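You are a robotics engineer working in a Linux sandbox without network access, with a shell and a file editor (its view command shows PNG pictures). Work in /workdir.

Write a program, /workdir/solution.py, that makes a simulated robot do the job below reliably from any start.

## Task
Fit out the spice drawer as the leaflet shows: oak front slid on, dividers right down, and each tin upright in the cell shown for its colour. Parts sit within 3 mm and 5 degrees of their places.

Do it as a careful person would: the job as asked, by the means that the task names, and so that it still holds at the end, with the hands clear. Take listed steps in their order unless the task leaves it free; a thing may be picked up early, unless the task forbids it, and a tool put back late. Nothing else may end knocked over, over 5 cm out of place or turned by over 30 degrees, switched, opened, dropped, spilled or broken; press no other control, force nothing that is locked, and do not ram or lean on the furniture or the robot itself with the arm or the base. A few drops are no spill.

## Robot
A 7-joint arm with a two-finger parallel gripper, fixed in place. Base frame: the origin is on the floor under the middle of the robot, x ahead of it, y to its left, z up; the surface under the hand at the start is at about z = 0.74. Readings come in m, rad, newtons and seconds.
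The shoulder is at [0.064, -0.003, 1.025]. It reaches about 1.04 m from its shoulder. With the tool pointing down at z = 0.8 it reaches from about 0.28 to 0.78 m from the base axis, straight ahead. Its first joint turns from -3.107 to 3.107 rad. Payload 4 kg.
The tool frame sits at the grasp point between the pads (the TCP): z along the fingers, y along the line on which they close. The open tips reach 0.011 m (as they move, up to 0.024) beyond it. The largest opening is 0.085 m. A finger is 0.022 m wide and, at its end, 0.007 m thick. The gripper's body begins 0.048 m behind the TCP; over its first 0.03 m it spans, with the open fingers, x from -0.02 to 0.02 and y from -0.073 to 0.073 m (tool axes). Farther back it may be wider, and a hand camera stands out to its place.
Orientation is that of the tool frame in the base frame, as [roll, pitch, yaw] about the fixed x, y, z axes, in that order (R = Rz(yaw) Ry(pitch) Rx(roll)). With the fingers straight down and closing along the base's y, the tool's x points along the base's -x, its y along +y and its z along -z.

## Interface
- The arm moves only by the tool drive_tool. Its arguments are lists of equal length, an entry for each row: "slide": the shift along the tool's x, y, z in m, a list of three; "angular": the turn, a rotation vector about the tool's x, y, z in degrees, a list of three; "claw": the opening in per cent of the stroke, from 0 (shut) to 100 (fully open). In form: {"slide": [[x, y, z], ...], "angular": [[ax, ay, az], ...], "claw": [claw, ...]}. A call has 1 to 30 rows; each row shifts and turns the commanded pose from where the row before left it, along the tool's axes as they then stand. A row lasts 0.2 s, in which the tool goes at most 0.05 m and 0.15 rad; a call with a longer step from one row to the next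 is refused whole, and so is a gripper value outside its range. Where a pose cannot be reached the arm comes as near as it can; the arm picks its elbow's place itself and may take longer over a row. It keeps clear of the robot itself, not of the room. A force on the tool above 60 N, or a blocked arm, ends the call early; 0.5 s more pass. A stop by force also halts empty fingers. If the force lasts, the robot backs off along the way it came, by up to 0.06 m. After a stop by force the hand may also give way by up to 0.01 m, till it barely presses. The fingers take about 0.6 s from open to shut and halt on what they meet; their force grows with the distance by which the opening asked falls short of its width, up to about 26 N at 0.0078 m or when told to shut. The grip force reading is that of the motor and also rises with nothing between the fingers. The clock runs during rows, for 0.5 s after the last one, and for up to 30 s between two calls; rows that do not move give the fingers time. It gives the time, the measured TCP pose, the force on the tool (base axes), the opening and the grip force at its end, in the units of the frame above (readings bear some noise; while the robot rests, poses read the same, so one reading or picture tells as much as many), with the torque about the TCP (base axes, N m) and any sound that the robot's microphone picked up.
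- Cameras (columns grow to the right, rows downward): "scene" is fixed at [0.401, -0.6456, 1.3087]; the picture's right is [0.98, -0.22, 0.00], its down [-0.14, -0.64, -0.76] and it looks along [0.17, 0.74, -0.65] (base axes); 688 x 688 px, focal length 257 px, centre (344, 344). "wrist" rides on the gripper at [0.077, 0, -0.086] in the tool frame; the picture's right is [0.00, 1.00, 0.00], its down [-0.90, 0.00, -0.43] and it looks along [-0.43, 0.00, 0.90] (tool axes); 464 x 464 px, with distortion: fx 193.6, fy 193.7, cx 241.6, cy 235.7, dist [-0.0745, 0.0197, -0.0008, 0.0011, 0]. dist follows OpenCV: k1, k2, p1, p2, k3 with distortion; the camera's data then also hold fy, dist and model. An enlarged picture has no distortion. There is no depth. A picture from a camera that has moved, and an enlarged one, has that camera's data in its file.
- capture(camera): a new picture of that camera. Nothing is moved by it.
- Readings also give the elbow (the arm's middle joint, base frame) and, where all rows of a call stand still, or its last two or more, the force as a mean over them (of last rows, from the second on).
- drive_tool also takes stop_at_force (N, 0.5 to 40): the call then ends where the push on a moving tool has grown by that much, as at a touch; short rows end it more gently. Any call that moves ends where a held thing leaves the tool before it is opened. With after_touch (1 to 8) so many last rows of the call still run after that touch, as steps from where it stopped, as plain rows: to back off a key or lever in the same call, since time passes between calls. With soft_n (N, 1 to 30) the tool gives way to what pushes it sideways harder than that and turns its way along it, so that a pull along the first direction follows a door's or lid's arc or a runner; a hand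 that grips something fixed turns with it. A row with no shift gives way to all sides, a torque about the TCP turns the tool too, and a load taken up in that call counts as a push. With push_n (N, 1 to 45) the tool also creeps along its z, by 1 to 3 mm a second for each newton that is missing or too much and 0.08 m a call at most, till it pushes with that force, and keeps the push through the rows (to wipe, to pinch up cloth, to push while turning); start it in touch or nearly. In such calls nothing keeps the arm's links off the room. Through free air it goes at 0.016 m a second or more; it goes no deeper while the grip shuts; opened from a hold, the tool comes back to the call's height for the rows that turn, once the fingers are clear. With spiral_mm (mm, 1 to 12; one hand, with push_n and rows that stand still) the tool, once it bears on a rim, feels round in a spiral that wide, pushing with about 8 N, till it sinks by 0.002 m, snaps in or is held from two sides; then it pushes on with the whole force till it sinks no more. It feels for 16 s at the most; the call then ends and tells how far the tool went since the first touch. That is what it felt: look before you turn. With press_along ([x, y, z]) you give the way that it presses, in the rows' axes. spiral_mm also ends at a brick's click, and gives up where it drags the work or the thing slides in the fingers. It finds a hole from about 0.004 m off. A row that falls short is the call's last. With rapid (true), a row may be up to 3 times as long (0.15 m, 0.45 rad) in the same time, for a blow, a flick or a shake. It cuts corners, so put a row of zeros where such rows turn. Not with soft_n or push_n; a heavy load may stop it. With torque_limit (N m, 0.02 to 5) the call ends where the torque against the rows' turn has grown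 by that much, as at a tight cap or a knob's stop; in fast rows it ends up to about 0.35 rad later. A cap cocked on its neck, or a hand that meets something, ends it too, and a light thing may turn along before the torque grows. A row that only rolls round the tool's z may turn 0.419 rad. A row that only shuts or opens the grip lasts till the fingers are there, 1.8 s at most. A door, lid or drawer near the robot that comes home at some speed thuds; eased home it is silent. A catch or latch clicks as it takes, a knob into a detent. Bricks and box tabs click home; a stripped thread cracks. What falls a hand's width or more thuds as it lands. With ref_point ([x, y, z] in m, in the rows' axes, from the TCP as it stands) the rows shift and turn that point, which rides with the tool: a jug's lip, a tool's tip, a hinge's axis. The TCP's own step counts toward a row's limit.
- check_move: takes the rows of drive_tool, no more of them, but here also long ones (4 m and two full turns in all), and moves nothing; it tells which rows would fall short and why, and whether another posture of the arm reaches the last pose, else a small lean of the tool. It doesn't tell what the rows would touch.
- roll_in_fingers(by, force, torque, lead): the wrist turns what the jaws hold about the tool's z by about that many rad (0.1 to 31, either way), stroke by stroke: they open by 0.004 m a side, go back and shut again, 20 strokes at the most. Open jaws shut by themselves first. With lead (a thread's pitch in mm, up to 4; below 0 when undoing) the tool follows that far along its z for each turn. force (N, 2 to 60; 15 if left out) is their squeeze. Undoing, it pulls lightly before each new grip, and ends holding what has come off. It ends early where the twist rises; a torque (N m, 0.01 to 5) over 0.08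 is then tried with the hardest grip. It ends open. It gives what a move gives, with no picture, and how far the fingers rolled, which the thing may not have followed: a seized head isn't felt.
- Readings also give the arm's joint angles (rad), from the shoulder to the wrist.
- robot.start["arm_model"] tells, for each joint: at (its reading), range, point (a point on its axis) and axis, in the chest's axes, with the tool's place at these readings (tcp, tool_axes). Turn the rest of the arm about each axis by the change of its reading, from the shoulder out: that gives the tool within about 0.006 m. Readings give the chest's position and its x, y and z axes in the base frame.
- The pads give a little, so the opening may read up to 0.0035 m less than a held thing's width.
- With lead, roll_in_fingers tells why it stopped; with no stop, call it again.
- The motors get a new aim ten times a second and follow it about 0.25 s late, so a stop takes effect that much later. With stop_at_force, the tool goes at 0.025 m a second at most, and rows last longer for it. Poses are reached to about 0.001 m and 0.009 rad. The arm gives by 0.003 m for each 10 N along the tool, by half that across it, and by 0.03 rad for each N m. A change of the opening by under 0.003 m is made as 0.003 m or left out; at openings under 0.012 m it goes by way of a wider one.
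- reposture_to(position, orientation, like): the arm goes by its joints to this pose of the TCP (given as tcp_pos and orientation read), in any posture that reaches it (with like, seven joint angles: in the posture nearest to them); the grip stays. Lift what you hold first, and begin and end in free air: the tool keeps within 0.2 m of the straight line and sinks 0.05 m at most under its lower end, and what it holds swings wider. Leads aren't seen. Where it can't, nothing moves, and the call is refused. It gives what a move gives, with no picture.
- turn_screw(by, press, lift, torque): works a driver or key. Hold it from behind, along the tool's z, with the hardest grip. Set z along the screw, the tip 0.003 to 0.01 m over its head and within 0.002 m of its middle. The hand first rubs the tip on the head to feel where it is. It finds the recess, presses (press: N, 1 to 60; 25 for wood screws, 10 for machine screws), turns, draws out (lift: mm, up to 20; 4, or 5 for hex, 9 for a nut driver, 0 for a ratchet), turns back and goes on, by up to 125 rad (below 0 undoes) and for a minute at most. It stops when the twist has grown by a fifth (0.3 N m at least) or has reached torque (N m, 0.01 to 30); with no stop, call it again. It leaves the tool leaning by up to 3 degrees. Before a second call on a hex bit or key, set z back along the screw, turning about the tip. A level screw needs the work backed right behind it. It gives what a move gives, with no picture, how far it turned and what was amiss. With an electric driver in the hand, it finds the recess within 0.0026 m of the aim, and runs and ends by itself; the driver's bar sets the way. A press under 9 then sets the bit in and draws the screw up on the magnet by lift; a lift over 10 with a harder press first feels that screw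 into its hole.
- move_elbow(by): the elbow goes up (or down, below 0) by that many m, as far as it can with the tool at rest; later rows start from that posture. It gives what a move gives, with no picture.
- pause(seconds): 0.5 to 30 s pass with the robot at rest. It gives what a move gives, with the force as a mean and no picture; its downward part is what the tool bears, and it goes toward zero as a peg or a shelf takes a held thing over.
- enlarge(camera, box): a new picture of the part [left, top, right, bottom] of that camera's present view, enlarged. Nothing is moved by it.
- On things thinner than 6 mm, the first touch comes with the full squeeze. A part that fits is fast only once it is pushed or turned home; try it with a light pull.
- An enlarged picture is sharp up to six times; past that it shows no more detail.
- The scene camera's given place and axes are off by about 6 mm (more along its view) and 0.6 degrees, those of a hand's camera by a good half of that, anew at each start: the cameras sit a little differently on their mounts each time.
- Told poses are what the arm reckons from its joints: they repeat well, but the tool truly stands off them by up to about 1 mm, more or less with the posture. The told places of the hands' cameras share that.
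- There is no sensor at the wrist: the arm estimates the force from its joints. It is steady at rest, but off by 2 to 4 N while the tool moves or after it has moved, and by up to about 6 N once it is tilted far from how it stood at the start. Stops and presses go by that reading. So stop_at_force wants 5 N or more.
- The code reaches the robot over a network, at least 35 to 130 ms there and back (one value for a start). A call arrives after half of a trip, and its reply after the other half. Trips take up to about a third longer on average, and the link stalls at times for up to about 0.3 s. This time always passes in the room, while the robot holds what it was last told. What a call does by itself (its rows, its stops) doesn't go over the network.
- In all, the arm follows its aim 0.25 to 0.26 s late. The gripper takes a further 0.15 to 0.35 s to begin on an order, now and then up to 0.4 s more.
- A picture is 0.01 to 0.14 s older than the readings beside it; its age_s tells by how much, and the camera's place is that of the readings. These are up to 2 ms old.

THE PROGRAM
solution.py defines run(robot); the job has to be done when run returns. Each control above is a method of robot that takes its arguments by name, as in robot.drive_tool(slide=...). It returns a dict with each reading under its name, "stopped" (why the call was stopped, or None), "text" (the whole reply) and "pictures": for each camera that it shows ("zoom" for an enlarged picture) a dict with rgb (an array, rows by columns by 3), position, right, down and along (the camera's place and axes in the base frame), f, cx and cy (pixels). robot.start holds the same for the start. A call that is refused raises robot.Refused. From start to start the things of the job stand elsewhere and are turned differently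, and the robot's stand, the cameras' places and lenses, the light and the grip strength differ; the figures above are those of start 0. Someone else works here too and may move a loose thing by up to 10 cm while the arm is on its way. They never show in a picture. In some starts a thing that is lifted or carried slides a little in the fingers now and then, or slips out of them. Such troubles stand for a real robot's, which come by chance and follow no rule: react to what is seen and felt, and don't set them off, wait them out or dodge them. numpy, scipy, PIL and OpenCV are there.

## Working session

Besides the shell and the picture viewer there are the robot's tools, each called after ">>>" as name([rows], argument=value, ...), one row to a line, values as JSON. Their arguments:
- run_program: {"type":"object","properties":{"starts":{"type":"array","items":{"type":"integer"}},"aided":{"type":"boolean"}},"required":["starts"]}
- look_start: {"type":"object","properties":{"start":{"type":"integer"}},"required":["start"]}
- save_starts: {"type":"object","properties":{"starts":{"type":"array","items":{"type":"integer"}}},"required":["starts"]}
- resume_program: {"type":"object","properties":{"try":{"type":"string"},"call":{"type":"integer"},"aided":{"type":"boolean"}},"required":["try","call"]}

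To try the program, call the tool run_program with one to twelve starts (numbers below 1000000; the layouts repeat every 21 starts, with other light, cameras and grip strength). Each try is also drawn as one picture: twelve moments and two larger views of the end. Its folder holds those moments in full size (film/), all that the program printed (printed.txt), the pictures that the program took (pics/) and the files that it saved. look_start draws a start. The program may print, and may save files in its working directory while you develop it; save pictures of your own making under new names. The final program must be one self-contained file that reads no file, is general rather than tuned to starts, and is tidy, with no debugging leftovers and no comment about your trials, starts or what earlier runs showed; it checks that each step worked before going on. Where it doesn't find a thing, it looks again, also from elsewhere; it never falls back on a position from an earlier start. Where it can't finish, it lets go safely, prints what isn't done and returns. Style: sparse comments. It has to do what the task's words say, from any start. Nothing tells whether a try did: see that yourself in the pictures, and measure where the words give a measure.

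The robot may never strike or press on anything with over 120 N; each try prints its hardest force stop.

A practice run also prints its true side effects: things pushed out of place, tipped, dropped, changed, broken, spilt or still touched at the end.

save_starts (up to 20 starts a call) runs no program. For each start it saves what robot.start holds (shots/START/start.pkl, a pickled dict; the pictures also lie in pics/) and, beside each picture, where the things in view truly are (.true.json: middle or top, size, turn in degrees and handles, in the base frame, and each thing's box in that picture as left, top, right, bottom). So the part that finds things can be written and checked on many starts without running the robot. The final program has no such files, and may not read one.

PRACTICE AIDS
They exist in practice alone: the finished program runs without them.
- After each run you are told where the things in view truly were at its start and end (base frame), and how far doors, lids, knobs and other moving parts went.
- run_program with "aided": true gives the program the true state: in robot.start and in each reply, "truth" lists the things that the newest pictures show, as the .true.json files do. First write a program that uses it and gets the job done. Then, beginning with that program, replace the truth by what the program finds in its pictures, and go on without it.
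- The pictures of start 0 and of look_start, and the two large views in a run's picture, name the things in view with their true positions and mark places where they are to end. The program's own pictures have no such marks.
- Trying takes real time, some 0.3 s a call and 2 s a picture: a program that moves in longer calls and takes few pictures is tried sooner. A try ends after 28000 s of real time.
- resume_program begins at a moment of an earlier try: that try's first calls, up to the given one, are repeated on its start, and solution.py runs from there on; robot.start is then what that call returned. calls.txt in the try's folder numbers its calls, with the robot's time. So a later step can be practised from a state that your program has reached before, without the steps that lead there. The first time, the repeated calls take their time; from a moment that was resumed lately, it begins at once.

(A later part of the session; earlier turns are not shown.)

>>> run_program(starts=[0,1,3,4,5,7], aided=true)

```text
start 0: the program ran to its end; ended at 1065 s after 376 calls; force stops 0; side effects: none; picture: runs/024_start0/film.png
truly, at the start (base frame, m): oak drawer front middle [0.751, -0.314, 0.786], turned 14.0 degrees; long divider middle [0.785, -0.006, 0.767], turned -85.0 degrees; short divider middle [0.715, -0.088, 0.767], turned -85.0 degrees; short divider middle [0.703, 0.063, 0.767], turned -85.0 degrees; short divider middle [0.753, -0.085, 0.767], turned -85.0 degrees; short divider middle [0.741, 0.066, 0.767], turned -85.0 degrees; cinnamon tin middle [0.505, 0.166, 0.782], turned -154.0 degrees; paprika tin middle [0.388, 0.165, 0.782], turned 8.0 degrees; turmeric tin middle [0.42, -0.275, 0.782], turned -114.0 degrees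; thyme tin middle [0.71, 0.175, 0.782], turned -78.0 degrees; cloves tin middle [0.566, 0.255, 0.782], turned 50.0 degrees; ginger tin middle [0.635, -0.302, 0.782], turned 130.0 degrees; poppy seeds tin middle [0.746, 0.271, 0.782], turned -94.0 degrees; mace tin middle [0.594, 0.148, 0.782], turned -100.0 degrees; nutmeg tin middle [0.597, -0.395, 0.782], turned -82.0 degrees; juniper tin middle [0.528, -0.283, 0.782], turned -68.0 degrees
truly, at the end (base frame, m): oak drawer front middle [0.751, -0.314, 0.786], turned 14.0 degrees; long divider middle [0.811, -0.013, 0.756], turned -89.0 degrees; short divider middle [0.715, -0.088, 0.767], turned -85.0 degrees; short divider middle [0.703, 0.063, 0.767], turned -85.0 degrees; short divider middle [0.753, -0.085, 0.767], turned -85.0 degrees; short divider middle [0.741, 0.066, 0.767], turned -85.0 degrees; cinnamon tin middle [0.505, 0.166, 0.782], turned -154.0 degrees; paprika tin middle [0.388, 0.165, 0.782], turned 8.0 degrees; turmeric tin middle [0.42, -0.275, 0.782], turned -114.0 degrees; thyme tin middle [0.71, 0.175, 0.782], turned -78.0 degrees; cloves tin middle [0.566, 0.255, 0.782], turned 50.0 degrees; ginger tin middle [0.635, -0.302, 0.782], turned 130.0 degrees; poppy seeds tin middle [0.746, 0.271, 0.782], turned -94.0 degrees; mace tin middle [0.594, 0.148, 0.782], turned -100.0 degrees; nutmeg tin middle [0.597, -0.395, 0.782], turned -82.0 degrees; juniper tin middle [0.528, -0.283, 0.782], turned -68.0 degrees
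long divider: the long divider is out of reach
long divider: the long divider is out of reach
long divider: the long divider is out of reach
long divider: the long divider is out of reach
long divider: the long divider is out of reach
long divider: the long divider is out of reach
Not done: long divider, short divider 1, short divider 2, short divider 3, short divider 4, oak front, cinnamon tin, paprika tin, turmeric tin, thyme tin, cloves tin, ginger tin, poppy seed tin, mace tin, nutmeg tin, juniper tin

start 1: the program ran to its end; ended at 843 s after 327 calls; force stops 0; side effects: none; picture: runs/024_start1/film.png
truly, at the start (base frame, m): oak drawer front middle [0.721, -0.293, 0.786], turned -35.0 degrees; long divider middle [0.786, 0.022, 0.767], turned -95.0 degrees; short divider middle [0.703, -0.046, 0.767], turned -95.0 degrees; short divider middle [0.718, 0.105, 0.767], turned -95.0 degrees; short divider middle [0.741, -0.05, 0.767], turned -95.0 degrees; short divider middle [0.755, 0.102, 0.767], turned -95.0 degrees; cinnamon tin middle [0.639, 0.317, 0.782], turned -157.0 degrees; paprika tin middle [0.412, 0.111, 0.782], turned 94.0 degrees; turmeric tin middle [0.403, -0.364, 0.782], turned -152.0 degrees; thyme tin middle [0.698, 0.233, 0.782], turned -60.0 degrees; cloves tin middle [0.517, 0.221, 0.782], turned -60.0 degrees; ginger tin middle [0.703, -0.161, 0.782], turned -151.0 degrees; poppy seeds tin middle [0.768, 0.318, 0.782], turned -139.0 degrees; mace tin middle [0.613, 0.213, 0.782], turned -81.0 degrees; nutmeg tin middle [0.551, -0.28, 0.782], turned -40.0 degrees; juniper tin middle [0.44, -0.218, 0.782], turned -62.0 degrees
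truly, at the end (base frame, m): oak drawer front middle [0.721, -0.293, 0.786], turned -35.0 degrees; long divider middle [0.573, -0.005, 0.769], turned 90.0 degrees; short divider middle [0.573, -0.035, 0.769], turned 0.0 degrees; short divider middle [0.572, 0.086, 0.769], turned -180.0 degrees; short divider middle [0.573, -0.094, 0.769], turned -180.0 degrees; short divider middle [0.573, 0.025, 0.769], turned -180.0 degrees; cinnamon tin middle [0.639, 0.317, 0.782], turned -157.0 degrees; paprika tin middle [0.412, 0.111, 0.782], turned 94.0 degrees; turmeric tin middle [0.403, -0.364, 0.782], turned -152.0 degrees; thyme tin middle [0.698, 0.233, 0.782], turned -60.0 degrees; cloves tin middle [0.517, 0.221, 0.782], turned -60.0 degrees; ginger tin middle [0.703, -0.161, 0.782], turned -151.0 degrees; poppy seeds tin middle [0.768, 0.318, 0.782], turned -139.0 degrees; mace tin middle [0.613, 0.213, 0.782], turned -81.0 degrees; nutmeg tin middle [0.551, -0.28, 0.782], turned -40.0 degrees; juniper tin middle [0.44, -0.218, 0.782], turned -62.0 degrees
short divider 3: the short divider is no longer where it was
short divider 4: the short divider 4 is not to be found

start 3: the program ran to its end; ended at 681 s after 266 calls; force stops 0; side effects: none; picture: runs/024_start3/film.png
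truly, at the start (base frame, m): oak drawer front middle [0.753, -0.296, 0.786], turned 37.0 degrees; long divider middle [0.766, 0.046, 0.767], turned -94.0 degrees; short divider middle [0.685, -0.025, 0.767], turned -94.0 degrees; short divider middle [0.695, 0.127, 0.767], turned -94.0 degrees; short divider middle [0.723, -0.027, 0.767], turned -94.0 degrees; short divider middle [0.733, 0.125, 0.767], turned -94.0 degrees; cinnamon tin middle [0.608, 0.315, 0.782], turned -124.0 degrees; paprika tin middle [0.538, 0.207, 0.782], turned -90.0 degrees; turmeric tin middle [0.429, -0.255, 0.782], turned -84.0 degrees; thyme tin middle [0.702, 0.233, 0.782], turned -74.0 degrees; cloves tin middle [0.464, 0.339, 0.782], turned -37.0 degrees; ginger tin middle [0.615, -0.239, 0.782], turned -102.0 degrees; poppy seeds tin middle [0.684, 0.316, 0.782], turned -94.0 degrees; mace tin middle [0.624, 0.22, 0.782], turned -92.0 degrees; nutmeg tin middle [0.603, -0.366, 0.782], turned -94.0 degrees; juniper tin middle [0.509, -0.293, 0.782], turned -33.0 degrees
truly, at the end (base frame, m): oak drawer front middle [0.753, -0.296, 0.786], turned 37.0 degrees; long divider middle [0.568, -0.015, 0.769], turned 90.0 degrees; short divider middle [0.568, 0.075, 0.769], turned 180.0 degrees; short divider middle [0.567, -0.105, 0.769], turned 180.0 degrees; short divider middle [0.568, 0.015, 0.769], turned 180.0 degrees; short divider middle [0.568, -0.044, 0.769], turned 180.0 degrees; turmeric tin middle [0.429, -0.255, 0.782], turned -84.0 degrees; thyme tin middle [0.702, 0.233, 0.782], turned -74.0 degrees; cloves tin middle [0.464, 0.339, 0.782], turned -37.0 degrees; ginger tin middle [0.615, -0.239, 0.782], turned -102.0 degrees; poppy seeds tin middle [0.684,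 0.316, 0.782], turned -94.0 degrees; nutmeg tin middle [0.603, -0.366, 0.782], turned -94.0 degrees; juniper tin middle [0.509, -0.293, 0.782], turned -33.0 degrees; spice drawer box middle [0.568, -0.018, 0.769], turned -90.0 degrees; slotted divider stand middle [0.738, 0.045, 0.749], turned -97.0 degrees; leaflet middle [0.931, -0.097, 0.873], turned -89.0 degrees
short divider 4: the fingers missed the short divider
short divider 4: the short divider does not stand yet

start 4: the program ran to its end; ended at 2610 s after 716 calls; force stops 0; side effects: none; picture: runs/024_start4/film.png
truly, at the start (base frame, m): oak drawer front middle [0.739, -0.37, 0.786], turned -16.0 degrees; long divider middle [0.768, -0.081, 0.767], turned -91.0 degrees; short divider middle [0.691, -0.156, 0.767], turned -91.0 degrees; short divider middle [0.693, -0.004, 0.767], turned -91.0 degrees; short divider middle [0.729, -0.157, 0.767], turned -91.0 degrees; short divider middle [0.731, -0.005, 0.767], turned -91.0 degrees; cinnamon tin middle [0.687, 0.218, 0.782], turned -113.0 degrees; paprika tin middle [0.571, 0.102, 0.782], turned -134.0 degrees; turmeric tin middle [0.494, -0.435, 0.782], turned 55.0 degrees; thyme tin middle [0.753, 0.119, 0.782], turned -48.0 degrees; cloves tin middle [0.601, 0.215, 0.782], turned -58.0 degrees; ginger tin middle [0.631, -0.339, 0.782], turned -132.0 degrees; poppy seeds tin middle [0.767, 0.205, 0.782], turned -15.0 degrees; mace tin middle [0.667, 0.129, 0.782], turned -70.0 degrees; nutmeg tin middle [0.595, -0.436, 0.782], turned -50.0 degrees; juniper tin middle [0.504, -0.352, 0.782], turned -145.0 degrees
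truly, at the end (base frame, m): oak drawer front middle [0.739, -0.37, 0.786], turned -16.0 degrees; long divider middle [0.747, -0.064, 0.778], turned -91.0 degrees; short divider middle [0.657, -0.142, 0.743], turned -90.0 degrees; short divider middle [0.705, -0.005, 0.767], turned -91.0 degrees; short divider middle [0.734, -0.161, 0.767], turned -91.0 degrees; short divider middle [0.738, -0.007, 0.767], turned -91.0 degrees; cinnamon tin middle [0.687, 0.218, 0.782], turned -113.0 degrees; paprika tin middle [0.571, 0.102, 0.782], turned -134.0 degrees; turmeric tin middle [0.494, -0.435, 0.782], turned 55.0 degrees; thyme tin middle [0.753, 0.119, 0.782], turned -48.0 degrees; cloves tin middle [0.601, 0.215, 0.782], turned -58.0 degrees; ginger tin middle [0.631, -0.339, 0.782], turned -132.0 degrees; poppy seeds tin middle [0.767, 0.205, 0.782], turned -15.0 degrees; mace tin middle [0.667, 0.129, 0.782], turned -70.0 degrees; nutmeg tin middle [0.595, -0.436, 0.782], turned -50.0 degrees; juniper tin middle [0.504, -0.352, 0.782], turned -145.0 degrees
long divider: the arm did not get where it was sent
long divider: the arm did not get where it was sent
long divider: the arm did not get where it was sent
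long divider: the arm did not get where it was sent
long divider: the arm did not get where it was sent
long divider: the fingers missed the long divider
Not done: long divider, short divider 1, short divider 2, short divider 3, short divider 4, oak front, cinnamon tin, paprika tin, turmeric tin, thyme tin, cloves tin, ginger tin, poppy seed tin, mace tin, nutmeg tin, juniper tin

start 5: the program ran to its end; ended at 382 s after 176 calls; force stops 0; side effects: none; picture: runs/024_start5/film.png
truly, at the start (base frame, m): oak drawer front middle [0.757, -0.377, 0.786], turned -4.0 degrees; long divider middle [0.774, -0.068, 0.767], turned -79.0 degrees; short divider middle [0.715, -0.157, 0.767], turned -79.0 degrees; short divider middle [0.685, -0.008, 0.767], turned -79.0 degrees; short divider middle [0.752, -0.15, 0.767], turned -79.0 degrees; short divider middle [0.722, -0.001, 0.767], turned -79.0 degrees; cinnamon tin middle [0.634, 0.244, 0.782], turned -95.0 degrees; paprika tin middle [0.395, 0.049, 0.782], turned -102.0 degrees; turmeric tin middle [0.491, -0.484, 0.782], turned -70.0 degrees; thyme tin middle [0.743, 0.135, 0.782], turned -82.0 degrees; cloves tin middle [0.564, 0.212, 0.782], turned -87.0 degrees; ginger tin middle [0.687, -0.316, 0.782], turned -126.0 degrees; poppy seeds tin middle [0.713, 0.226, 0.782], turned -77.0 degrees; mace tin middle [0.632, 0.127, 0.782], turned -87.0 degrees; nutmeg tin middle [0.694, -0.397, 0.782], turned -82.0 degrees; juniper tin middle [0.491, -0.405, 0.782], turned -87.0 degrees
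truly, at the end (base frame, m): oak drawer front middle [0.757, -0.377, 0.786], turned -4.0 degrees; long divider middle [0.573, -0.104, 0.769], turned 90.0 degrees; short divider middle [0.573, -0.134, 0.769], turned 180.0 degrees; short divider middle [0.572, -0.194, 0.769], turned 179.0 degrees; short divider middle [0.574, -0.014, 0.769], turned 180.0 degrees; short divider middle [0.573, -0.074, 0.769], turned 180.0 degrees; paprika tin middle [0.395, 0.049, 0.782], turned -102.0 degrees; turmeric tin middle [0.491, -0.484, 0.782], turned -70.0 degrees; thyme tin middle [0.743, 0.135, 0.782], turned -82.0 degrees; ginger tin middle [0.687, -0.316, 0.782], turned -126.0 degrees; poppy seeds tin middle [0.713, 0.226, 0.782], turned -77.0 degrees; nutmeg tin middle [0.694, -0.397, 0.782], turned -82.0 degrees; juniper tin middle [0.491, -0.405, 0.782], turned -87.0 degrees; spice drawer box middle [0.573, -0.107, 0.769], turned -90.0 degrees; slotted divider stand middle [0.737, -0.075, 0.749], turned -79.0 degrees; leaflet middle [0.927, -0.11, 0.873], turned -90.0 degrees

start 7: the program ran to its end; ended at 607 s after 240 calls; force stops 0; side effects: none; picture: runs/024_start7/film.png
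truly, at the start (base frame, m): oak drawer front middle [0.698, -0.365, 0.786], turned 13.0 degrees; long divider middle [0.793, -0.048, 0.767], turned -91.0 degrees; short divider middle [0.716, -0.122, 0.767], turned -91.0 degrees; short divider middle [0.719, 0.03, 0.767], turned -91.0 degrees; short divider middle [0.754, -0.123, 0.767], turned -91.0 degrees; short divider middle [0.757, 0.029, 0.767], turned -91.0 degrees; cinnamon tin middle [0.614, 0.286, 0.782], turned -131.0 degrees; paprika tin middle [0.52, 0.169, 0.782], turned -74.0 degrees; turmeric tin middle [0.43, -0.26, 0.782], turned -96.0 degrees; thyme tin middle [0.708, 0.159, 0.782], turned -66.0 degrees; cloves tin middle [0.431, 0.187, 0.782], turned 85.0 degrees; ginger tin middle [0.628, -0.302, 0.782], turned -100.0 degrees; poppy seeds tin middle [0.71, 0.257, 0.782], turned -122.0 degrees; mace tin middle [0.62, 0.165, 0.782], turned -84.0 degrees; nutmeg tin middle [0.484, -0.418, 0.782], turned 26.0 degrees; juniper tin middle [0.506, -0.302, 0.782], turned -27.0 degrees
truly, at the end (base frame, m): oak drawer front middle [0.698, -0.365, 0.786], turned 13.0 degrees; long divider middle [0.57, -0.052, 0.769], turned 90.0 degrees; short divider middle [0.57, -0.022, 0.769], turned -180.0 degrees; short divider middle [0.57, -0.082, 0.769], turned -180.0 degrees; short divider middle [0.57, 0.038, 0.769], turned -180.0 degrees; short divider middle [0.57, -0.142, 0.769], turned 0.0 degrees; turmeric tin middle [0.43, -0.26, 0.782], turned -95.0 degrees; thyme tin middle [0.708, 0.159, 0.782], turned -66.0 degrees; cloves tin middle [0.431, 0.187, 0.782], turned 85.0 degrees; ginger tin middle [0.628, -0.302, 0.782], turned -100.0 degrees; poppy seeds tin middle [0.71, 0.257, 0.782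], turned -122.0 degrees; mace tin middle [0.62, 0.165, 0.782], turned -84.0 degrees; nutmeg tin middle [0.484, -0.418, 0.782], turned 26.0 degrees; juniper tin middle [0.506, -0.302, 0.782], turned -27.0 degrees; spice drawer box middle [0.57, -0.056, 0.769], turned -90.0 degrees; slotted divider stand middle [0.757, -0.047, 0.749], turned -91.0 degrees
short divider 4: the fingers missed the short divider
```

```bash
cd /workdir && for s in 0 1 3 5 7; do echo "=== $s"; grep -E 'grasp|aside|near|TROUBLE|RETRY|mess' runs/024_start$s/log.txt | cut -c1-170 | uniq | head -50; done
```

```text
=== 0
grasp long divider 0.32 [ 0.7851 -0.0064  0.7861] yaw 95 lean [ 0.08  -0.997  0.   ] 0.006 0.022 pad [ 0.     0.    -3.079]
grasp long divider 0.31 [ 0.7849 -0.0066  0.7861] yaw 95 lean [ 0.079 -0.997  0.   ] 0.006 0.022 pad [ 0.     0.    -3.079]
TROUBLE (made on purpose) 82.8
near long divider [ 0.818  -0.0129  0.7432] -88 101 support 0.41 square 0.00 0.2
near long divider [ 0.8117 -0.013   0.7563] 91 114 support 0.66 square 0.00 0.73
TROUBLE 212.9 the long divider is out of reach
near short divider [ 0.7539 -0.086   0.7671] 95 1 support 0.52 square 0.35 0.29
near short divider [ 0.7544 -0.0852  0.7671] 94 2 support 0.51 square 0.24 0.16
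near long divider [ 0.8113 -0.0125  0.756 ] 91 114 support 0.65 square 0.00 0.61
near long divider [ 0.8116 -0.013   0.7563] 91 114 support 0.65 square 0.00 0.71
TROUBLE 430.6 the long divider is out of reach
near long divider [ 0.8114 -0.0127  0.7555] 91 114 support 0.69 square 0.00 0.64
near long divider [ 0.8114 -0.0128  0.7567] 91 114 support 0.64 square 0.00 0.7
TROUBLE 575.5 the long divider is out of reach
near short divider [ 0.7543 -0.0865  0.7657] 95 1 support 0.54 square 0.33 0.3
near short divider [ 0.7546 -0.0849  0.7677] 94 2 support 0.50 square 0.23 0.15
near long divider [ 0.8115 -0.0131  0.7554] 91 114 support 0.67 square 0.00 0.6
near long divider [ 0.8116 -0.0131  0.7563] 91 114 support 0.66 square 0.00 0.72
TROUBLE 756.1 the long divider is out of reach
near long divider [ 0.8114 -0.0128  0.7556] 91 114 support 0.66 square 0.00 0.61
near long divider [ 0.8115 -0.0129  0.7564] -89 114 support 0.66 square 0.00 0.73
TROUBLE 902.9 the long divider is out of reach
near long divider [ 0.8114 -0.0127  0.7558] -89 115 support 0.68 square 0.00 0.63
near long divider [ 0.8116 -0.0131  0.7564] -89 114 support 0.65 square 0.00 0.71
TROUBLE 1051.7 the long divider is out of reach
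=== 1
grasp short divider 0.0 [ 0.7033 -0.0458  0.7929] yaw 85 lean [-0.  0.  0.] 0.006 0.022 pad [0.    0.    3.921]
grasp short divider 0.0 [ 0.7032 -0.0461  0.7929] yaw 85 lean [-0.  0.  0.] 0.006 0.022 pad [0.    0.    3.921]
grasp long divider 0.97 [0.7859 0.0213 0.7873] yaw -95 lean [ 7.964 -0.758  0.   ] 0.006 0.022 pad [ 1.937  0.    -1.781]
grasp long divider 1.02 [0.7857 0.0266 0.7882] yaw 83 lean [-16.308  -2.375   0.   ] 0.006 0.022 pad [ 3.837  0.    -0.974]
TROUBLE (made on purpose) 100.0
near short divider [ 0.6998 -0.0377  0.7605] 65 91 support 0.67 square 0.67 0.88
near short divider [ 0.6997 -0.0374  0.7607] -115 89 support 0.67 square 0.67 0.83
grasp long divider 0.57 [0.7923 0.0239 0.7859] yaw 85 lean [-0.284 -2.986  0.   ] 0.006 0.022 pad [ 0.     0.    -3.079]
grasp long divider 0.58 [0.7926 0.0239 0.7858] yaw 85 lean [-0.283 -2.987  0.   ] 0.006 0.022 pad [ 0.     0.    -3.079]
grasp short divider 0.0 [0.72   0.1047 0.7927] yaw 84 lean [ 0.  0. -0.] 0.006 0.022 pad [0.    0.    3.921]
grasp short divider 0.55 [0.7261 0.1035 0.7927] yaw 85 lean [ 0.  0. -0.] 0.006 0.022 pad [0.    0.    3.921]
grasp short divider 0.0 [0.7577 0.1013 0.7927] yaw 84 lean [ 0.  0. -0.] 0.006 0.022 pad [0.    0.    3.921]
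grasp short divider 0.0 [0.7688 0.0999 0.7926] yaw 85 lean [ 0.  0. -0.] 0.006 0.022 pad [0.    0.    3.921]
grasp short divider 0.83 [ 0.7432 -0.0514  0.794 ] yaw 84 lean [ 7.956 -0.835  0.   ] 0.006 0.022 pad [-1.937  0.     5.219]
TROUBLE 319.8 the short divider is no longer where it was
near short divider [ 0.7119 -0.0381  0.7609] 65 91 support 0.66 square 0.65 0.83
near short divider [ 0.7118 -0.0382  0.7605] 65 89 support 0.64 square 0.61 0.85
near short divider [ 0.7606 -0.0516  0.7685] 84 2 support 0.39 square 0.28 0.1
near short divider [ 0.7555 -0.0504  0.7672] 84 13 support 0.49 square 0.25 0.05
near short divider [ 0.7574 -0.0505  0.7674] 84 7 support 0.50 square 0.26 0.25
near short divider [ 0.7566 -0.0506  0.7668] 84 10 support 0.49 square 0.19 0.11
near short divider [ 0.7564 -0.051   0.7674] 84 10 support 0.48 square 0.24 0.18
near short divider [ 0.7553 -0.0506  0.7672] 84 13 support 0.46 square 0.20 0.03
grasp short divider 7.02 [ 0.6957 -0.0723  0.7834] yaw 65 lean [-33.898  16.038   0.   ] 0.044 0.055999999999999994 pad [-37.872  22.419 -22.   ]
aside [ 0.4235 -0.2535  0.8004] 90.0 lean (array([ 0.3984, -0.6901,  0.    ]), np.float64(1.1685555122475284))
near short divider [ 0.4144 -0.2333  0.8   ] -153 90 support 0.55 square 0.14 0.52
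grasp short divider 1.38 [ 0.4268 -0.2379  0.8626] yaw -69 lean [36.611 27.5   -0.   ] 0.006 0.026000000000000002 pad [-63.193   0.    -12.156]
aside [ 0.47  -0.46   0.784] 0.0 lean (array([-0.    , -0.7854,  0.    ]), np.float64(0.9240627741502347))
near short divider [ 0.4821 -0.4557  0.7621] 2 0 support 0.58 square 0.58 0.46
grasp short divider 0.0 [ 0.4821 -0.4558  0.7879] yaw 2 lean [ 0.  0. -0.] 0.006 0.022 pad [0.    0.    3.921]
grasp short divider 0.0 [ 0.4818 -0.4561  0.7879] yaw 2 lean [ 0.  0. -0.] 0.006 0.022 pad [0.    0.    3.921]
RETRY short divider 3
TROUBLE 756.4 the short divider 4 is not to be found
grasp short divider 0.0 [ 0.7603 -0.0509  0.793 ] yaw 84 lean [-0.  0.  0.] 0.006 0.022 pad [0.    0.    3.921]
grasp short divider 0.0 [ 0.7604 -0.0512  0.7929] yaw 85 lean [-0.  0.  0.] 0.006 0.022 pad [0.    0.    3.921]
=== 3
grasp short divider 0.0 [0.6959 0.1258 0.7931] yaw 86 lean [-0.  0.  0.] 0.006 0.022 pad [0.    0.    3.921]
grasp short divider 0.0 [0.6954 0.1257 0.7931] yaw 86 lean [-0.  0.  0.] 0.006 0.022 pad [0.    0.    3.921]
TROUBLE (made on purpose) 77.1
near short divider [0.7123 0.1302 0.7671] 86 66 support 0.60 square 0.00 0.85
near short divider [0.7124 0.1301 0.7671] -94 67 support 0.62 square 0.00 0.86
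grasp long divider 0.41 [0.7665 0.0452 0.7857] yaw 86 lean [ 0. -0.  0.] 0.006 0.022 pad [ 0.     0.    -3.079]
grasp long divider 0.4 [0.7663 0.0446 0.7857] yaw 86 lean [ 0. -0.  0.] 0.006 0.022 pad [ 0.     0.    -3.079]
grasp short divider 0.0 [ 0.6857 -0.0255  0.7928] yaw 86 lean [-0.  0.  0.] 0.006 0.022 pad [0.    0.    3.921]
grasp short divider 0.0 [ 0.6853 -0.0259  0.7928] yaw 86 lean [-0.  0.  0.] 0.006 0.022 pad [0.    0.    3.921]
grasp short divider 0.0 [ 0.7236 -0.028   0.7928] yaw 86 lean [-0.  0.  0.] 0.006 0.022 pad [0.    0.    3.921]
grasp short divider 0.0 [ 0.7232 -0.0284  0.7928] yaw 86 lean [-0.  0.  0.] 0.006 0.022 pad [0.    0.    3.921]
grasp short divider 3.05 [0.7391 0.1227 0.8046] yaw 86 lean [-0.  0.  0.] 0.006 0.022 pad [ 0.     0.    15.921]
grasp short divider 2.91 [0.7386 0.1227 0.8045] yaw 86 lean [-0.  0.  0.] 0.006 0.022 pad [ 0.     0.    15.921]
grasp short divider 12.16 [0.7052 0.1472 0.7868] yaw 83 lean [ -9.363 -22.073   0.   ] 0.044 0.049999999999999996 pad [-16.528 -21.458 -22.   ]
TROUBLE 396.4 the fingers missed the short divider
near short divider [0.731  0.1259 0.7607] 81 89 support 0.64 square 0.63 0.86
near short divider [0.7308 0.1262 0.7609] 81 90 support 0.71 square 0.68 0.9
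grasp short divider 6.87 [0.732  0.1339 0.7834] yaw 81 lean [37.026 -5.945  0.   ] 0.044 0.055999999999999994 pad [  7.872  22.419 -22.   ]
aside [ 0.5639 -0.3636  0.8004] 90.0 lean (array([ 0.3984, -0.6901,  0.    ]), np.float64(-1.9462150374091554))
near short divider [ 0.5748 -0.3832  0.8029] 28 90 support 0.27 square 0.11 0.35
TROUBLE 518.1 the short divider does not stand yet
near short divider [ 0.5751 -0.3831  0.8019] -151 90 support 0.41 square 0.18 0.27
near short divider [ 0.5755 -0.3823  0.7998] -150 90 support 0.59 square 0.10 0.33
grasp short divider 1.51 [ 0.5801 -0.3683  0.862 ] yaw -50 lean [-42.909 -15.918   0.   ] 0.006 0.026000000000000002 pad [-63.193  -0.    -12.156]
aside [ 0.435 -0.425  0.784] 0.0 lean (array([ 0.6802, -0.3927,  0.    ]), np.float64(-1.1456194591607982))
near short divider [ 0.4361 -0.4248  0.7618] 60 1 support 0.66 square 0.66 0.47
grasp short divider 0.0 [ 0.4363 -0.4249  0.7879] yaw 60 lean [-0. -0.  0.] 0.006 0.022 pad [0.    0.    3.921]
grasp short divider 0.0 [ 0.4358 -0.4251  0.7879] yaw 60 lean [-0. -0.  0.] 0.006 0.022 pad [0.    0.    3.921]
=== 5
grasp short divider 0.0 [ 0.7155 -0.1566  0.7931] yaw 101 lean [-0. -0.  0.] 0.006 0.022 pad [0.    0.    3.921]
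grasp short divider 0.0 [ 0.7153 -0.1563  0.7931] yaw 101 lean [-0. -0.  0.] 0.006 0.022 pad [0.    0.    3.921]
TROUBLE (made on purpose) 76.1
grasp long divider 0.2 [ 0.7749 -0.067   0.786 ] yaw 101 lean [ 0.  0. -0.] 0.006 0.022 pad [ 0.     0.    -3.079]
grasp long divider 0.2 [ 0.7744 -0.0666  0.786 ] yaw 101 lean [ 0.  0. -0.] 0.006 0.022 pad [ 0.     0.    -3.079]
grasp short divider 0.0 [ 0.7526 -0.1491  0.7931] yaw 101 lean [-0.  0.  0.] 0.006 0.022 pad [0.    0.    3.921]
grasp short divider 0.0 [ 0.7525 -0.1492  0.7931] yaw 101 lean [-0.  0.  0.] 0.006 0.022 pad [0.    0.    3.921]
grasp short divider 0.0 [0.7226 0.     0.7931] yaw 101 lean [ 0.  0. -0.] 0.006 0.022 pad [0.    0.    3.921]
grasp short divider 0.0 [ 0.7225 -0.0002  0.793 ] yaw 101 lean [ 0.  0. -0.] 0.006 0.022 pad [0.    0.    3.921]
RETRY short divider 2
grasp short divider 0.0 [ 0.7129 -0.1474  0.7931] yaw 101 lean [ 0.  0. -0.] 0.006 0.022 pad [0.    0.    3.921]
grasp short divider 0.0 [ 0.713  -0.1471  0.7931] yaw 101 lean [ 0.  0. -0.] 0.006 0.022 pad [0.    0.    3.921]
grasp short divider 0.0 [ 0.6853 -0.0075  0.793 ] yaw 101 lean [-0. -0.  0.] 0.006 0.022 pad [0.    0.    3.921]
grasp short divider 0.0 [ 0.6852 -0.0075  0.793 ] yaw 101 lean [-0. -0.  0.] 0.006 0.022 pad [0.    0.    3.921]
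=== 7
grasp short divider 0.0 [0.7572 0.0301 0.793 ] yaw 89 lean [ 0.  0. -0.] 0.006 0.022 pad [0.    0.    3.921]
grasp short divider 0.0 [0.7575 0.0295 0.793 ] yaw 89 lean [ 0.  0. -0.] 0.006 0.022 pad [0.    0.    3.921]
TROUBLE (made on purpose) 78.7
near short divider [0.7498 0.0264 0.7606] 84 90 support 0.52 square 0.52 0.85
near short divider [0.75   0.0261 0.7606] 84 90 support 0.64 square 0.63 0.87
grasp long divider 0.86 [ 0.7926 -0.047   0.7858] yaw 89 lean [-0.063 -2.999  0.   ] 0.006 0.022 pad [ 0.     0.    -3.079]
grasp long divider 0.84 [ 0.7928 -0.0478  0.7859] yaw 89 lean [-0.062 -2.999  0.   ] 0.006 0.022 pad [ 0.     0.    -3.079]
grasp short divider 0.0 [ 0.7538 -0.1228  0.793 ] yaw 89 lean [ 0.  0. -0.] 0.006 0.022 pad [0.    0.    3.921]
grasp short divider 0.0 [ 0.7552 -0.1228  0.793 ] yaw 89 lean [ 0.  0. -0.] 0.006 0.022 pad [0.    0.    3.921]
grasp short divider 0.0 [ 0.7159 -0.1221  0.793 ] yaw 89 lean [-0.  0.  0.] 0.006 0.022 pad [0.    0.    3.921]
grasp short divider 0.0 [ 0.7174 -0.1219  0.793 ] yaw 89 lean [-0.  0.  0.] 0.006 0.022 pad [0.    0.    3.921]
grasp short divider 0.9 [0.7198 0.0311 0.793 ] yaw 89 lean [-0.  0.  0.] 0.006 0.022 pad [0.    0.    3.921]
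grasp short divider 0.9 [0.7217 0.03   0.793 ] yaw 89 lean [-0.  0.  0.] 0.006 0.022 pad [0.    0.    3.921]
grasp short divider 6.89 [0.7508 0.034  0.7834] yaw 84 lean [37.32  -3.665  0.   ] 0.044 0.055999999999999994 pad [  7.872 -22.419 -22.   ]
TROUBLE 363.9 the fingers missed the short divider
near short divider [0.7641 0.0266 0.761 ] -96 89 support 0.62 square 0.63 0.86
near short divider [0.7643 0.0264 0.761 ] -96 91 support 0.69 square 0.67 0.81
grasp short divider 6.89 [0.7651 0.0342 0.7834] yaw 84 lean [37.305 -3.823  0.   ] 0.044 0.055999999999999994 pad [ -7.872  22.419 -22.   ]
aside [ 0.4332 -0.2985  0.8004] 90.0 lean (array([ 0.6901, -0.3984,  0.    ]), np.float64(-1.3636811840929923))
near short divider [ 0.4141 -0.2858  0.8002] -120 90 support 0.59 square 0.18 0.42
grasp short divider 1.37 [ 0.4262 -0.2819  0.8637] yaw -37 lean [12.644 36.185 -0.   ] 0.006 0.026000000000000002 pad [-64.174   0.    -13.525]
aside [ 0.47  -0.53   0.784] 0.0 lean (array([-0.    , -0.9163,  0.    ]), np.float64(0.992055310187336))
near short divider [ 0.4701 -0.5292  0.7617] 180 1 support 0.63 square 0.62 0.57
grasp short divider 0.0 [ 0.4701 -0.5295  0.7879] yaw 180 lean [ 0. -0.  0.] 0.006 0.022 pad [0.    0.    3.921]
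grasp short divider 0.0 [ 0.4699 -0.5294  0.7879] yaw 180 lean [ 0. -0.  0.] 0.006 0.022 pad [0.    0.    3.921]
```

```bash
cd /workdir && for s in 4; do echo "=== $s"; grep -E 'grasp|aside|near|TROUBLE|RETRY|mess' runs/024_start$s/log.txt | cut -c1-170 | uniq | head -90; done
```

```text
=== 4
grasp short divider 0.0 [ 0.6916 -0.156   0.7931] yaw 89 lean [ 0.  0. -0.] 0.006 0.022 pad [0.    0.    3.921]
grasp short divider 0.0 [ 0.6914 -0.1562  0.7931] yaw 89 lean [ 0.  0. -0.] 0.006 0.022 pad [0.    0.    3.921]
grasp long divider 0.55 [ 0.7686 -0.0771  0.788 ] yaw 89 lean [-15.999   0.21    0.   ] 0.006 0.022 pad [ 3.837  0.    -0.974]
grasp long divider 0.58 [ 0.7687 -0.0774  0.788 ] yaw -91 lean [-15.999   0.202   0.   ] 0.006 0.022 pad [-3.837  0.    -0.974]
TROUBLE (made on purpose) 104.0
near long divider [ 0.7404 -0.0606  0.7771] 89 145 support 0.64 square 0.00 0.7
near long divider [ 0.7404 -0.0606  0.7782] 89 145 support 0.71 square 0.00 0.78
near short divider [ 0.6444 -0.1416  0.7565] 90 77 support 0.36 square 0.00 0.44
near short divider [ 0.6531 -0.1416  0.7538] 90 122 support 0.33 square 0.00 0.58
near short divider [ 0.6925 -0.1495  0.7518] 90 5 support 0.32 square 0.00 0.04
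near short divider [ 0.7495 -0.1511  0.7551] 89 96 support 0.31 square 0.26 0.05
near short divider [0.8093 0.0307 0.7641] 86 19 support 0.28 square 0.12 0.0
near short divider [ 0.6363 -0.0122  0.762 ] 93 16 support 0.29 square 0.12 0.03
near short divider [ 0.7271 -0.1565  0.768 ] 89 9 support 0.40 square 0.20 0.22
near short divider [ 0.7278 -0.1557  0.765 ] 89 171 support 0.22 square 0.10 0.07
near short divider [ 0.7049 -0.158   0.7628] 91 65 support 0.28 square 0.00 0.03
near short divider [ 0.6928 -0.1504  0.7406] 90 3 support 0.38 square 0.00 0.03
grasp long divider 7.37 [ 0.7275 -0.0553  0.8002] yaw 117 lean [ 46.685 -25.281   0.   ] 0.006 0.026000000000000002 pad [  5.156  -0.    -46.693]
TROUBLE 527.4 the arm did not get where it was sent
near long divider [ 0.7406 -0.0608  0.7767] 89 145 support 0.65 square 0.00 0.71
near long divider [ 0.7403 -0.0605  0.7782] 89 145 support 0.70 square 0.00 0.74
near short divider [ 0.6441 -0.1419  0.7569] 90 77 support 0.35 square 0.00 0.42
near short divider [ 0.6531 -0.1415  0.7538] -90 121 support 0.33 square 0.00 0.59
near short divider [ 0.7103 -0.156   0.7744] 89 146 support 0.34 square 0.00 0.03
near short divider [ 0.7499 -0.1513  0.754 ] 89 97 support 0.27 square 0.00 0.04
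near short divider [ 0.7274 -0.1568  0.7688] 89 9 support 0.39 square 0.20 0.21
near short divider [ 0.7597 -0.1538  0.7664] 90 167 support 0.25 square 0.10 0.03
near short divider [ 0.705  -0.1593  0.763 ] 90 65 support 0.30 square 0.00 0.03
near short divider [ 0.7427 -0.1562  0.7642] 90 67 support 0.32 square 0.00 0.05
grasp long divider 7.42 [ 0.727  -0.0852  0.8002] yaw 117 lean [ 46.683 -25.255   0.   ] 0.006 0.026000000000000002 pad [-24.844  -0.    -46.693]
TROUBLE 955.1 the arm did not get where it was sent
near long divider [ 0.7403 -0.0606  0.7772] -91 145 support 0.63 square 0.00 0.66
near long divider [ 0.7403 -0.0606  0.7781] 89 145 support 0.70 square 0.00 0.77
near short divider [ 0.6448 -0.1419  0.7562] 91 77 support 0.32 square 0.00 0.39
near short divider [ 0.6531 -0.1416  0.7537] 89 122 support 0.35 square 0.00 0.64
near short divider [ 0.6903 -0.1532  0.7772] 89 5 support 0.36 square 0.21 0.03
near short divider [ 0.7496 -0.1497  0.7547] 89 96 support 0.28 square 0.25 0.05
near short divider [ 0.7272 -0.1565  0.7685] 89 9 support 0.39 square 0.20 0.15
near short divider [ 0.7278 -0.1556  0.7628] 89 171 support 0.21 square 0.12 0.13
near short divider [ 0.7048 -0.1595  0.7631] 90 65 support 0.27 square 0.00 0.03
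near short divider [ 0.7485 -0.1567  0.757 ] 90 85 support 0.33 square 0.34 0.03
grasp long divider 7.43 [ 0.7265 -0.0839  0.801 ] yaw -69 lean [ 38.933 -27.28    0.   ] 0.006 0.026000000000000002 pad [-23.475  -0.    -47.674]
TROUBLE 1350.8 the arm did not get where it was sent
near long divider [ 0.7403 -0.0606  0.7771] -91 145 support 0.63 square 0.00 0.66
near long divider [ 0.7404 -0.0606  0.7779] -91 145 support 0.71 square 0.00 0.76
near short divider [ 0.6448 -0.1415  0.7559] 90 78 support 0.33 square 0.00 0.38
near short divider [ 0.6536 -0.1416  0.7534] 89 123 support 0.40 square 0.00 0.63
near short divider [ 0.7099 -0.1557  0.7751] 90 146 support 0.34 square 0.00 0.03
near short divider [ 0.6884 -0.133   0.7782] 89 11 support 0.22 square 0.16 0.03
near short divider [ 0.7271 -0.1558  0.7688] 90 9 support 0.39 square 0.19 0.16
near short divider [ 0.7489 -0.1519  0.7564] 89 82 support 0.27 square 0.19 0.03
near short divider [ 0.7053 -0.1572  0.7622] 90 115 support 0.26 square 0.00 0.03
near short divider [ 0.7501 -0.1563  0.753 ] 90 101 support 0.32 square 0.00 0.03
grasp long divider 7.52 [ 0.7268 -0.1153  0.7999] yaw -63 lean [ 46.661 -25.253   0.   ] 0.006 0.026000000000000002 pad [ 54.844  -0.    -46.693]
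TROUBLE 1760.2 the arm did not get where it was sent
near long divider [ 0.7401 -0.0607  0.7776] -91 145 support 0.65 square 0.00 0.69
near long divider [ 0.7404 -0.0606  0.7777] 89 145 support 0.74 square 0.00 0.77
near short divider [ 0.6442 -0.142   0.7573] 91 77 support 0.31 square 0.00 0.43
near short divider [ 0.6535 -0.1418  0.754 ] 90 121 support 0.33 square 0.00 0.62
near short divider [ 0.7098 -0.1556  0.7758] 90 146 support 0.35 square 0.00 0.03
near short divider [ 0.7495 -0.1563  0.7551] 89 96 support 0.30 square 0.29 0.04
near short divider [ 0.7271 -0.1565  0.7695] 89 10 support 0.38 square 0.20 0.25
near short divider [ 0.7276 -0.1561  0.7638] 89 172 support 0.25 square 0.19 0.14
near short divider [ 0.7096 -0.157   0.7531] 90 71 support 0.29 square 0.00 0.03
near short divider [ 0.7496 -0.1513  0.7542] 89 100 support 0.35 square 0.00 0.03
grasp long divider 7.61 [ 0.7267 -0.1153  0.7997] yaw 117 lean [ 46.653 -25.325   0.   ] 0.006 0.026000000000000002 pad [-54.844  -0.    -46.693]
TROUBLE 2178.0 the arm did not get where it was sent
near long divider [ 0.74   -0.0607  0.7776] 89 146 support 0.64 square 0.00 0.7
near long divider [ 0.7404 -0.0604  0.7778] 89 145 support 0.72 square 0.00 0.74
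near short divider [ 0.6924 -0.1457  0.7516] 90 6 support 0.34 square 0.00 0.03
near short divider [ 0.6527 -0.1417  0.7624] 90 132 support 0.35 square 0.00 0.28
near short divider [ 0.6532 -0.1416  0.754 ] 89 122 support 0.39 square 0.00 0.69
near short divider [ 0.6924 -0.1457  0.7516] 90 6 support 0.34 square 0.00 0.03
near short divider [ 0.749  -0.1572  0.7564] 89 96 support 0.31 square 0.30 0.04
near short divider [ 0.7272 -0.1565  0.7686] 90 10 support 0.38 square 0.21 0.26
near short divider [ 0.7283 -0.1557  0.7686] 89 169 support 0.29 square 0.09 0.04
near short divider [ 0.7054 -0.1581  0.7617] 90 65 support 0.31 square 0.00 0.03
near short divider [ 0.7072 -0.1563  0.7657] 89 54 support 0.28 square 0.00 0.03
grasp long divider 7.81 [ 0.7265 -0.0968  0.8007] yaw -113 lean [-39.587 -26.457   0.   ] 0.006 0.018000000000000002 pad [-36.525   0.    -47.674]
TROUBLE 2601.6 the fingers missed the long divider
```

View /workdir/runs/024_start4/film.png

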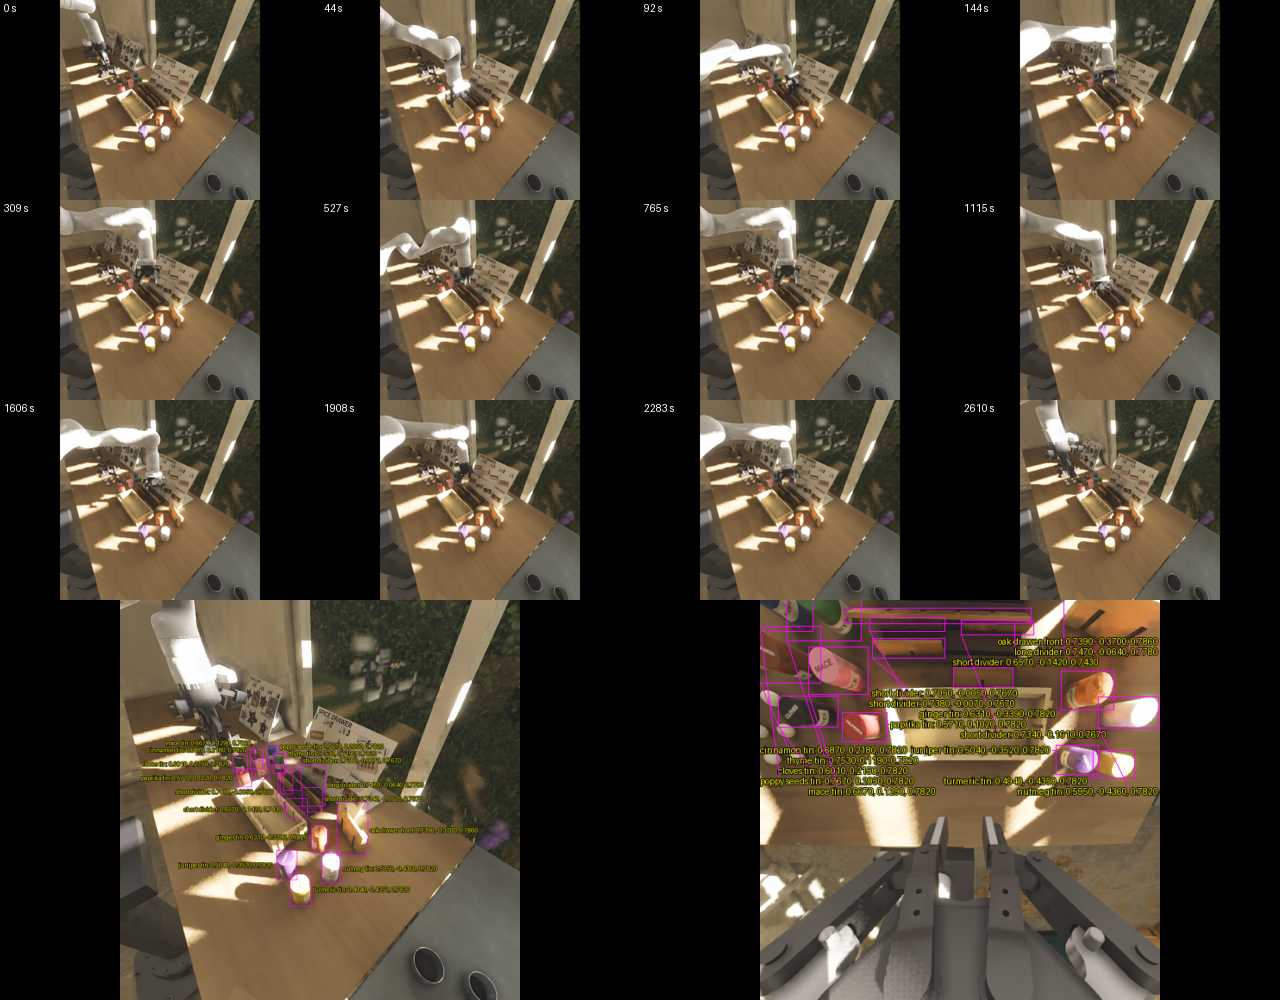

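```bash
cd /workdir && grep -B6 'TROUBLE' runs/024_start4/log.txt | cut -c1-330 | head -60
```

```text
   go 96.5 [ 0.7688 -0.0774  0.8081] miss [ 0.118 -0.028  0.15 ] [-0.129 -0.199 -0.034] F [-0.7  0.8  2.2] w 0.006 el 1.13 q [ 0.2  1.3  0.8  0.5 -0.5  1.5 -1.4] <long  [-2.3 -0.2 21.4] h44 t0> 
   go 98.5 [ 0.7674 -0.0772  0.9282] miss [-0.535  0.32  -0.172] [-0.069  0.046 -0.149] F [-2.  -0.7  1.6] w 0.006 el 1.18 q [ 0.1  1.2  0.8  0.3 -0.5  1.7 -1.4] <long  [-1.9  0.5 21.3] h46 t2> 
   go 99.6 [ 0.7729 -0.0725  0.9157] miss [-0.001  0.323 -0.868] [-0.148  0.079 -0.299] F [ 0.  -0.1  2.8] w 0.006 el 1.23 q [ 0.3  1.   0.9  0.8 -0.5  1.2 -1.4] <long  [-1.8  0.3 21.5] h52 t13> 
   go 102.0 [ 0.7729 -0.0725  0.9156] miss [0.199 0.582 0.04 ] [-0.015  0.069 -0.262] F [-1.4 -0.8  3.7] w 0.036 el 1.23 q [ 0.3  1.   0.9  0.8 -0.5  1.2 -1.4]  
   go 103.2 [ 0.7629 -0.0596  0.9628] miss [-0.527  0.39  -0.728] [-0.015  0.069 -0.262] F [-0.9  0.   1.9] w 0.036 el 1.26 q [ 0.3  1.   0.9  0.8 -0.5  1.3 -1.4]  
   go 104.0 [ 0.7629 -0.0595  0.9661] miss [-0.161  0.241  0.172] [-0.013  0.06  -0.229] F [-0.4  0.1  1.9] w 0.036 el 1.26 q [ 0.3  1.   0.9  0.8 -0.5  1.3 -1.4]  
TROUBLE (made on purpose) 104.0
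--
  part oak front [ 0.7398 -0.3701  0.8321] 74.1 0 
  part short divider [ 0.6934 -0.0039  0.7887] 89.5 0 
  part long divider [ 0.753  -0.0607  0.7601] 89.3 145 
  part short divider [ 0.6719 -0.1417  0.7422] 89.5 122 
grasp long divider 7.37 [ 0.7275 -0.0553  0.8002] yaw 117 lean [ 46.685 -25.281   0.   ] 0.006 0.026000000000000002 pad [  5.156  -0.    -46.693]
   go 527.4 [ 0.7046 -0.0975  0.8749] miss [-12.247 -19.748  60.292] [ 23.466 -29.376   4.476] F [-3.2  0.5  1.5] w 0.0264 el 1.15 q [-3.1 -1.2 -1.5  0.9 -1.6  1.9  2.5]  
TROUBLE 527.4 the arm did not get where it was sent
--
  part oak front [ 0.7397 -0.3701  0.8321] 74.1 0 
  part short divider [ 0.6935 -0.004   0.7886] 89.3 0 
  part long divider [ 0.7528 -0.0607  0.7601] 89.3 145 
  part short divider [ 0.672  -0.1416  0.7424] -90.4 121 
grasp long divider 7.42 [ 0.727  -0.0852  0.8002] yaw 117 lean [ 46.683 -25.255   0.   ] 0.006 0.026000000000000002 pad [-24.844  -0.    -46.693]
   go 955.1 [ 0.7042 -0.1274  0.8749] miss [-13.487   1.437  64.689] [ 24.629 -31.666   4.479] F [-0.9  1.2  1.8] w 0.0264 el 1.16 q [-3.1 -1.2 -1.5  0.9 -1.6  1.9  2.5]  
TROUBLE 955.1 the arm did not get where it was sent
--
  part oak front [ 0.7397 -0.37    0.8322] 74.2 0 
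  part short divider [ 0.6934 -0.004   0.7888] 89.4 0 
  part long divider [ 0.7528 -0.0607  0.76  ] 89.3 145 
  part short divider [ 0.6718 -0.1416  0.7422] 89.5 122 
grasp long divider 7.43 [ 0.7265 -0.0839  0.801 ] yaw -69 lean [ 38.933 -27.28    0.   ] 0.006 0.026000000000000002 pad [-23.475  -0.    -47.674]
   go 1350.8 [ 0.7011 -0.1201  0.8758] miss [-7.43  -2.055 47.916] [-30.154  -1.953 -95.75 ] F [-0.4  1.2  1.7] w 0.0257 el 1.16 q [-3.1 -1.2 -1.6  1.  -1.6  1.9  1.2]  
TROUBLE 1350.8 the arm did not get where it was sent
--
  part oak front [ 0.7401 -0.37    0.8316] 74.1 0 
  part short divider [ 0.6934 -0.0037  0.7888] 89.5 0 
  part long divider [ 0.7529 -0.0608  0.7598] -90.7 145 
  part short divider [ 0.6721 -0.1418  0.7415] 89.1 123 
grasp long divider 7.52 [ 0.7268 -0.1153  0.7999] yaw -63 lean [ 46.661 -25.253   0.   ] 0.006 0.026000000000000002 pad [ 54.844  -0.    -46.693]
   go 1760.2 [ 0.7039 -0.1575  0.8785] miss [-14.134  26.596  72.282] [ -54.826  -26.018 -138.854] F [-2.5  0.7  3.1] w 0.0257 el 1.18 q [-3.1 -1.2 -1.6  0.8 -1.4  1.9  2. ]  
TROUBLE 1760.2 the arm did not get where it was sent
--
  part oak front [ 0.7397 -0.37    0.8319] 74.1 0 
  part short divider [ 0.6933 -0.004   0.789 ] 89.4 0 
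  part long divider [ 0.7529 -0.0608  0.7596] 89.3 145 
  part short divider [ 0.6723 -0.1419  0.7426] 89.5 121 
grasp long divider 7.61 [ 0.7267 -0.1153  0.7997] yaw 117 lean [ 46.653 -25.325   0.   ] 0.006 0.026000000000000002 pad [-54.844  -0.    -46.693]
   go 2178.0 [ 0.7038 -0.1575  0.8748] miss [-13.209  26.676  72.154] [ 27.794 -35.168   5.041] F [-1.5  1.6  2.9] w 0.0257 el 1.17 q [-3.1 -1.2 -1.5  0.8 -1.5  1.9  2.4]  
TROUBLE 2178.0 the arm did not get where it was sent
--
  part long divider [ 0.753  -0.0606  0.7597] 89.3 145 
  part short divider [ 0.6718 -0.1417  0.7423] 89.3 122 
grasp long divider 7.81 [ 0.7265 -0.0968  0.8007] yaw -113 lean [-39.587 -26.457   0.   ] 0.006 0.018000000000000002 pad [-36.525   0.    -47.674]
   go 2590.4 [ 0.7019 -0.0599  0.8756] miss [ 0.037 -0.26  -0.308] [-0.145  0.238 -0.278] F [-0.4 -2.5  4.9] w 0.0184 el 1.00 q [-2.3 -1.6 -1.3  1.5 -1.4  1.1 -1.1]  
   go 2594.8 [ 0.7265 -0.0968  0.8007] miss [-1.0882  0.5858  1.1335] [-0.086 -0.184 -0.074] F [-2.1  0.1  5.9] w 0.0189 el 0.95 q [-2.4 -1.7 -1.3  1.5 -1.5  1.  -1.2] <long  [-46.8  -6.4   4.5] h41 t148> 
   go 2601.6 [ 0.7261 -0.0966  0.801 ] miss [-0.925 -1.409  2.556] [-0.254  0.105 -0.411] F [-3.7 -0.9  8. ] w 0.0145 el 0.95 q [-2.4 -1.7 -1.3  1.5 -1.5  1.  -1.1] <long  [-46.4  -4.8   4.2] h41 t149> 
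TROUBLE 2601.6 the fingers missed the long divider
```

```bash
cd /workdir && cat slips.py; python3 slips.py 2>&1 | cut -c1-220 | tail -40
```

```text
import sys,re,numpy as np
num=lambda l:[float(x) for x in re.findall(r'-?\d+\.\d*(?:e-?\d+)?',l)]
for run in sys.argv[1:]:
    L=open(run+'/log.txt').read().split('\n')
    for i,l in enumerate(L):
        if l.startswith('TROUBLE') and 'slipped' in l:
            pre=[k for k in L[:i] if k.startswith('pre ')][-1]; g=[k for k in L[:i] if k.startswith('grasp')][-1]
            go=num(L[i-1]); p=np.array(num(pre)[:3]); name=l.split('the ')[1].split(' slipped')[0]
            nxt=[]
            for k in L[i:]:
                if k.startswith('grasp'): break
                if k.startswith('  part '+name): nxt.append(num(k))
            q=min(nxt,key=lambda q:np.hypot(*(q[:2]-p[:2])),default=[0,0,0,0])
            print(run[5:],name,'lift %.0f'%((go[3]+go[6]/1e3-num(g)[3])*1e3),'lean',np.round(num(g)[4:6],0),'moved',np.round((q[:2]-p[:2])*1e3,1),'yaw',q[3])
```

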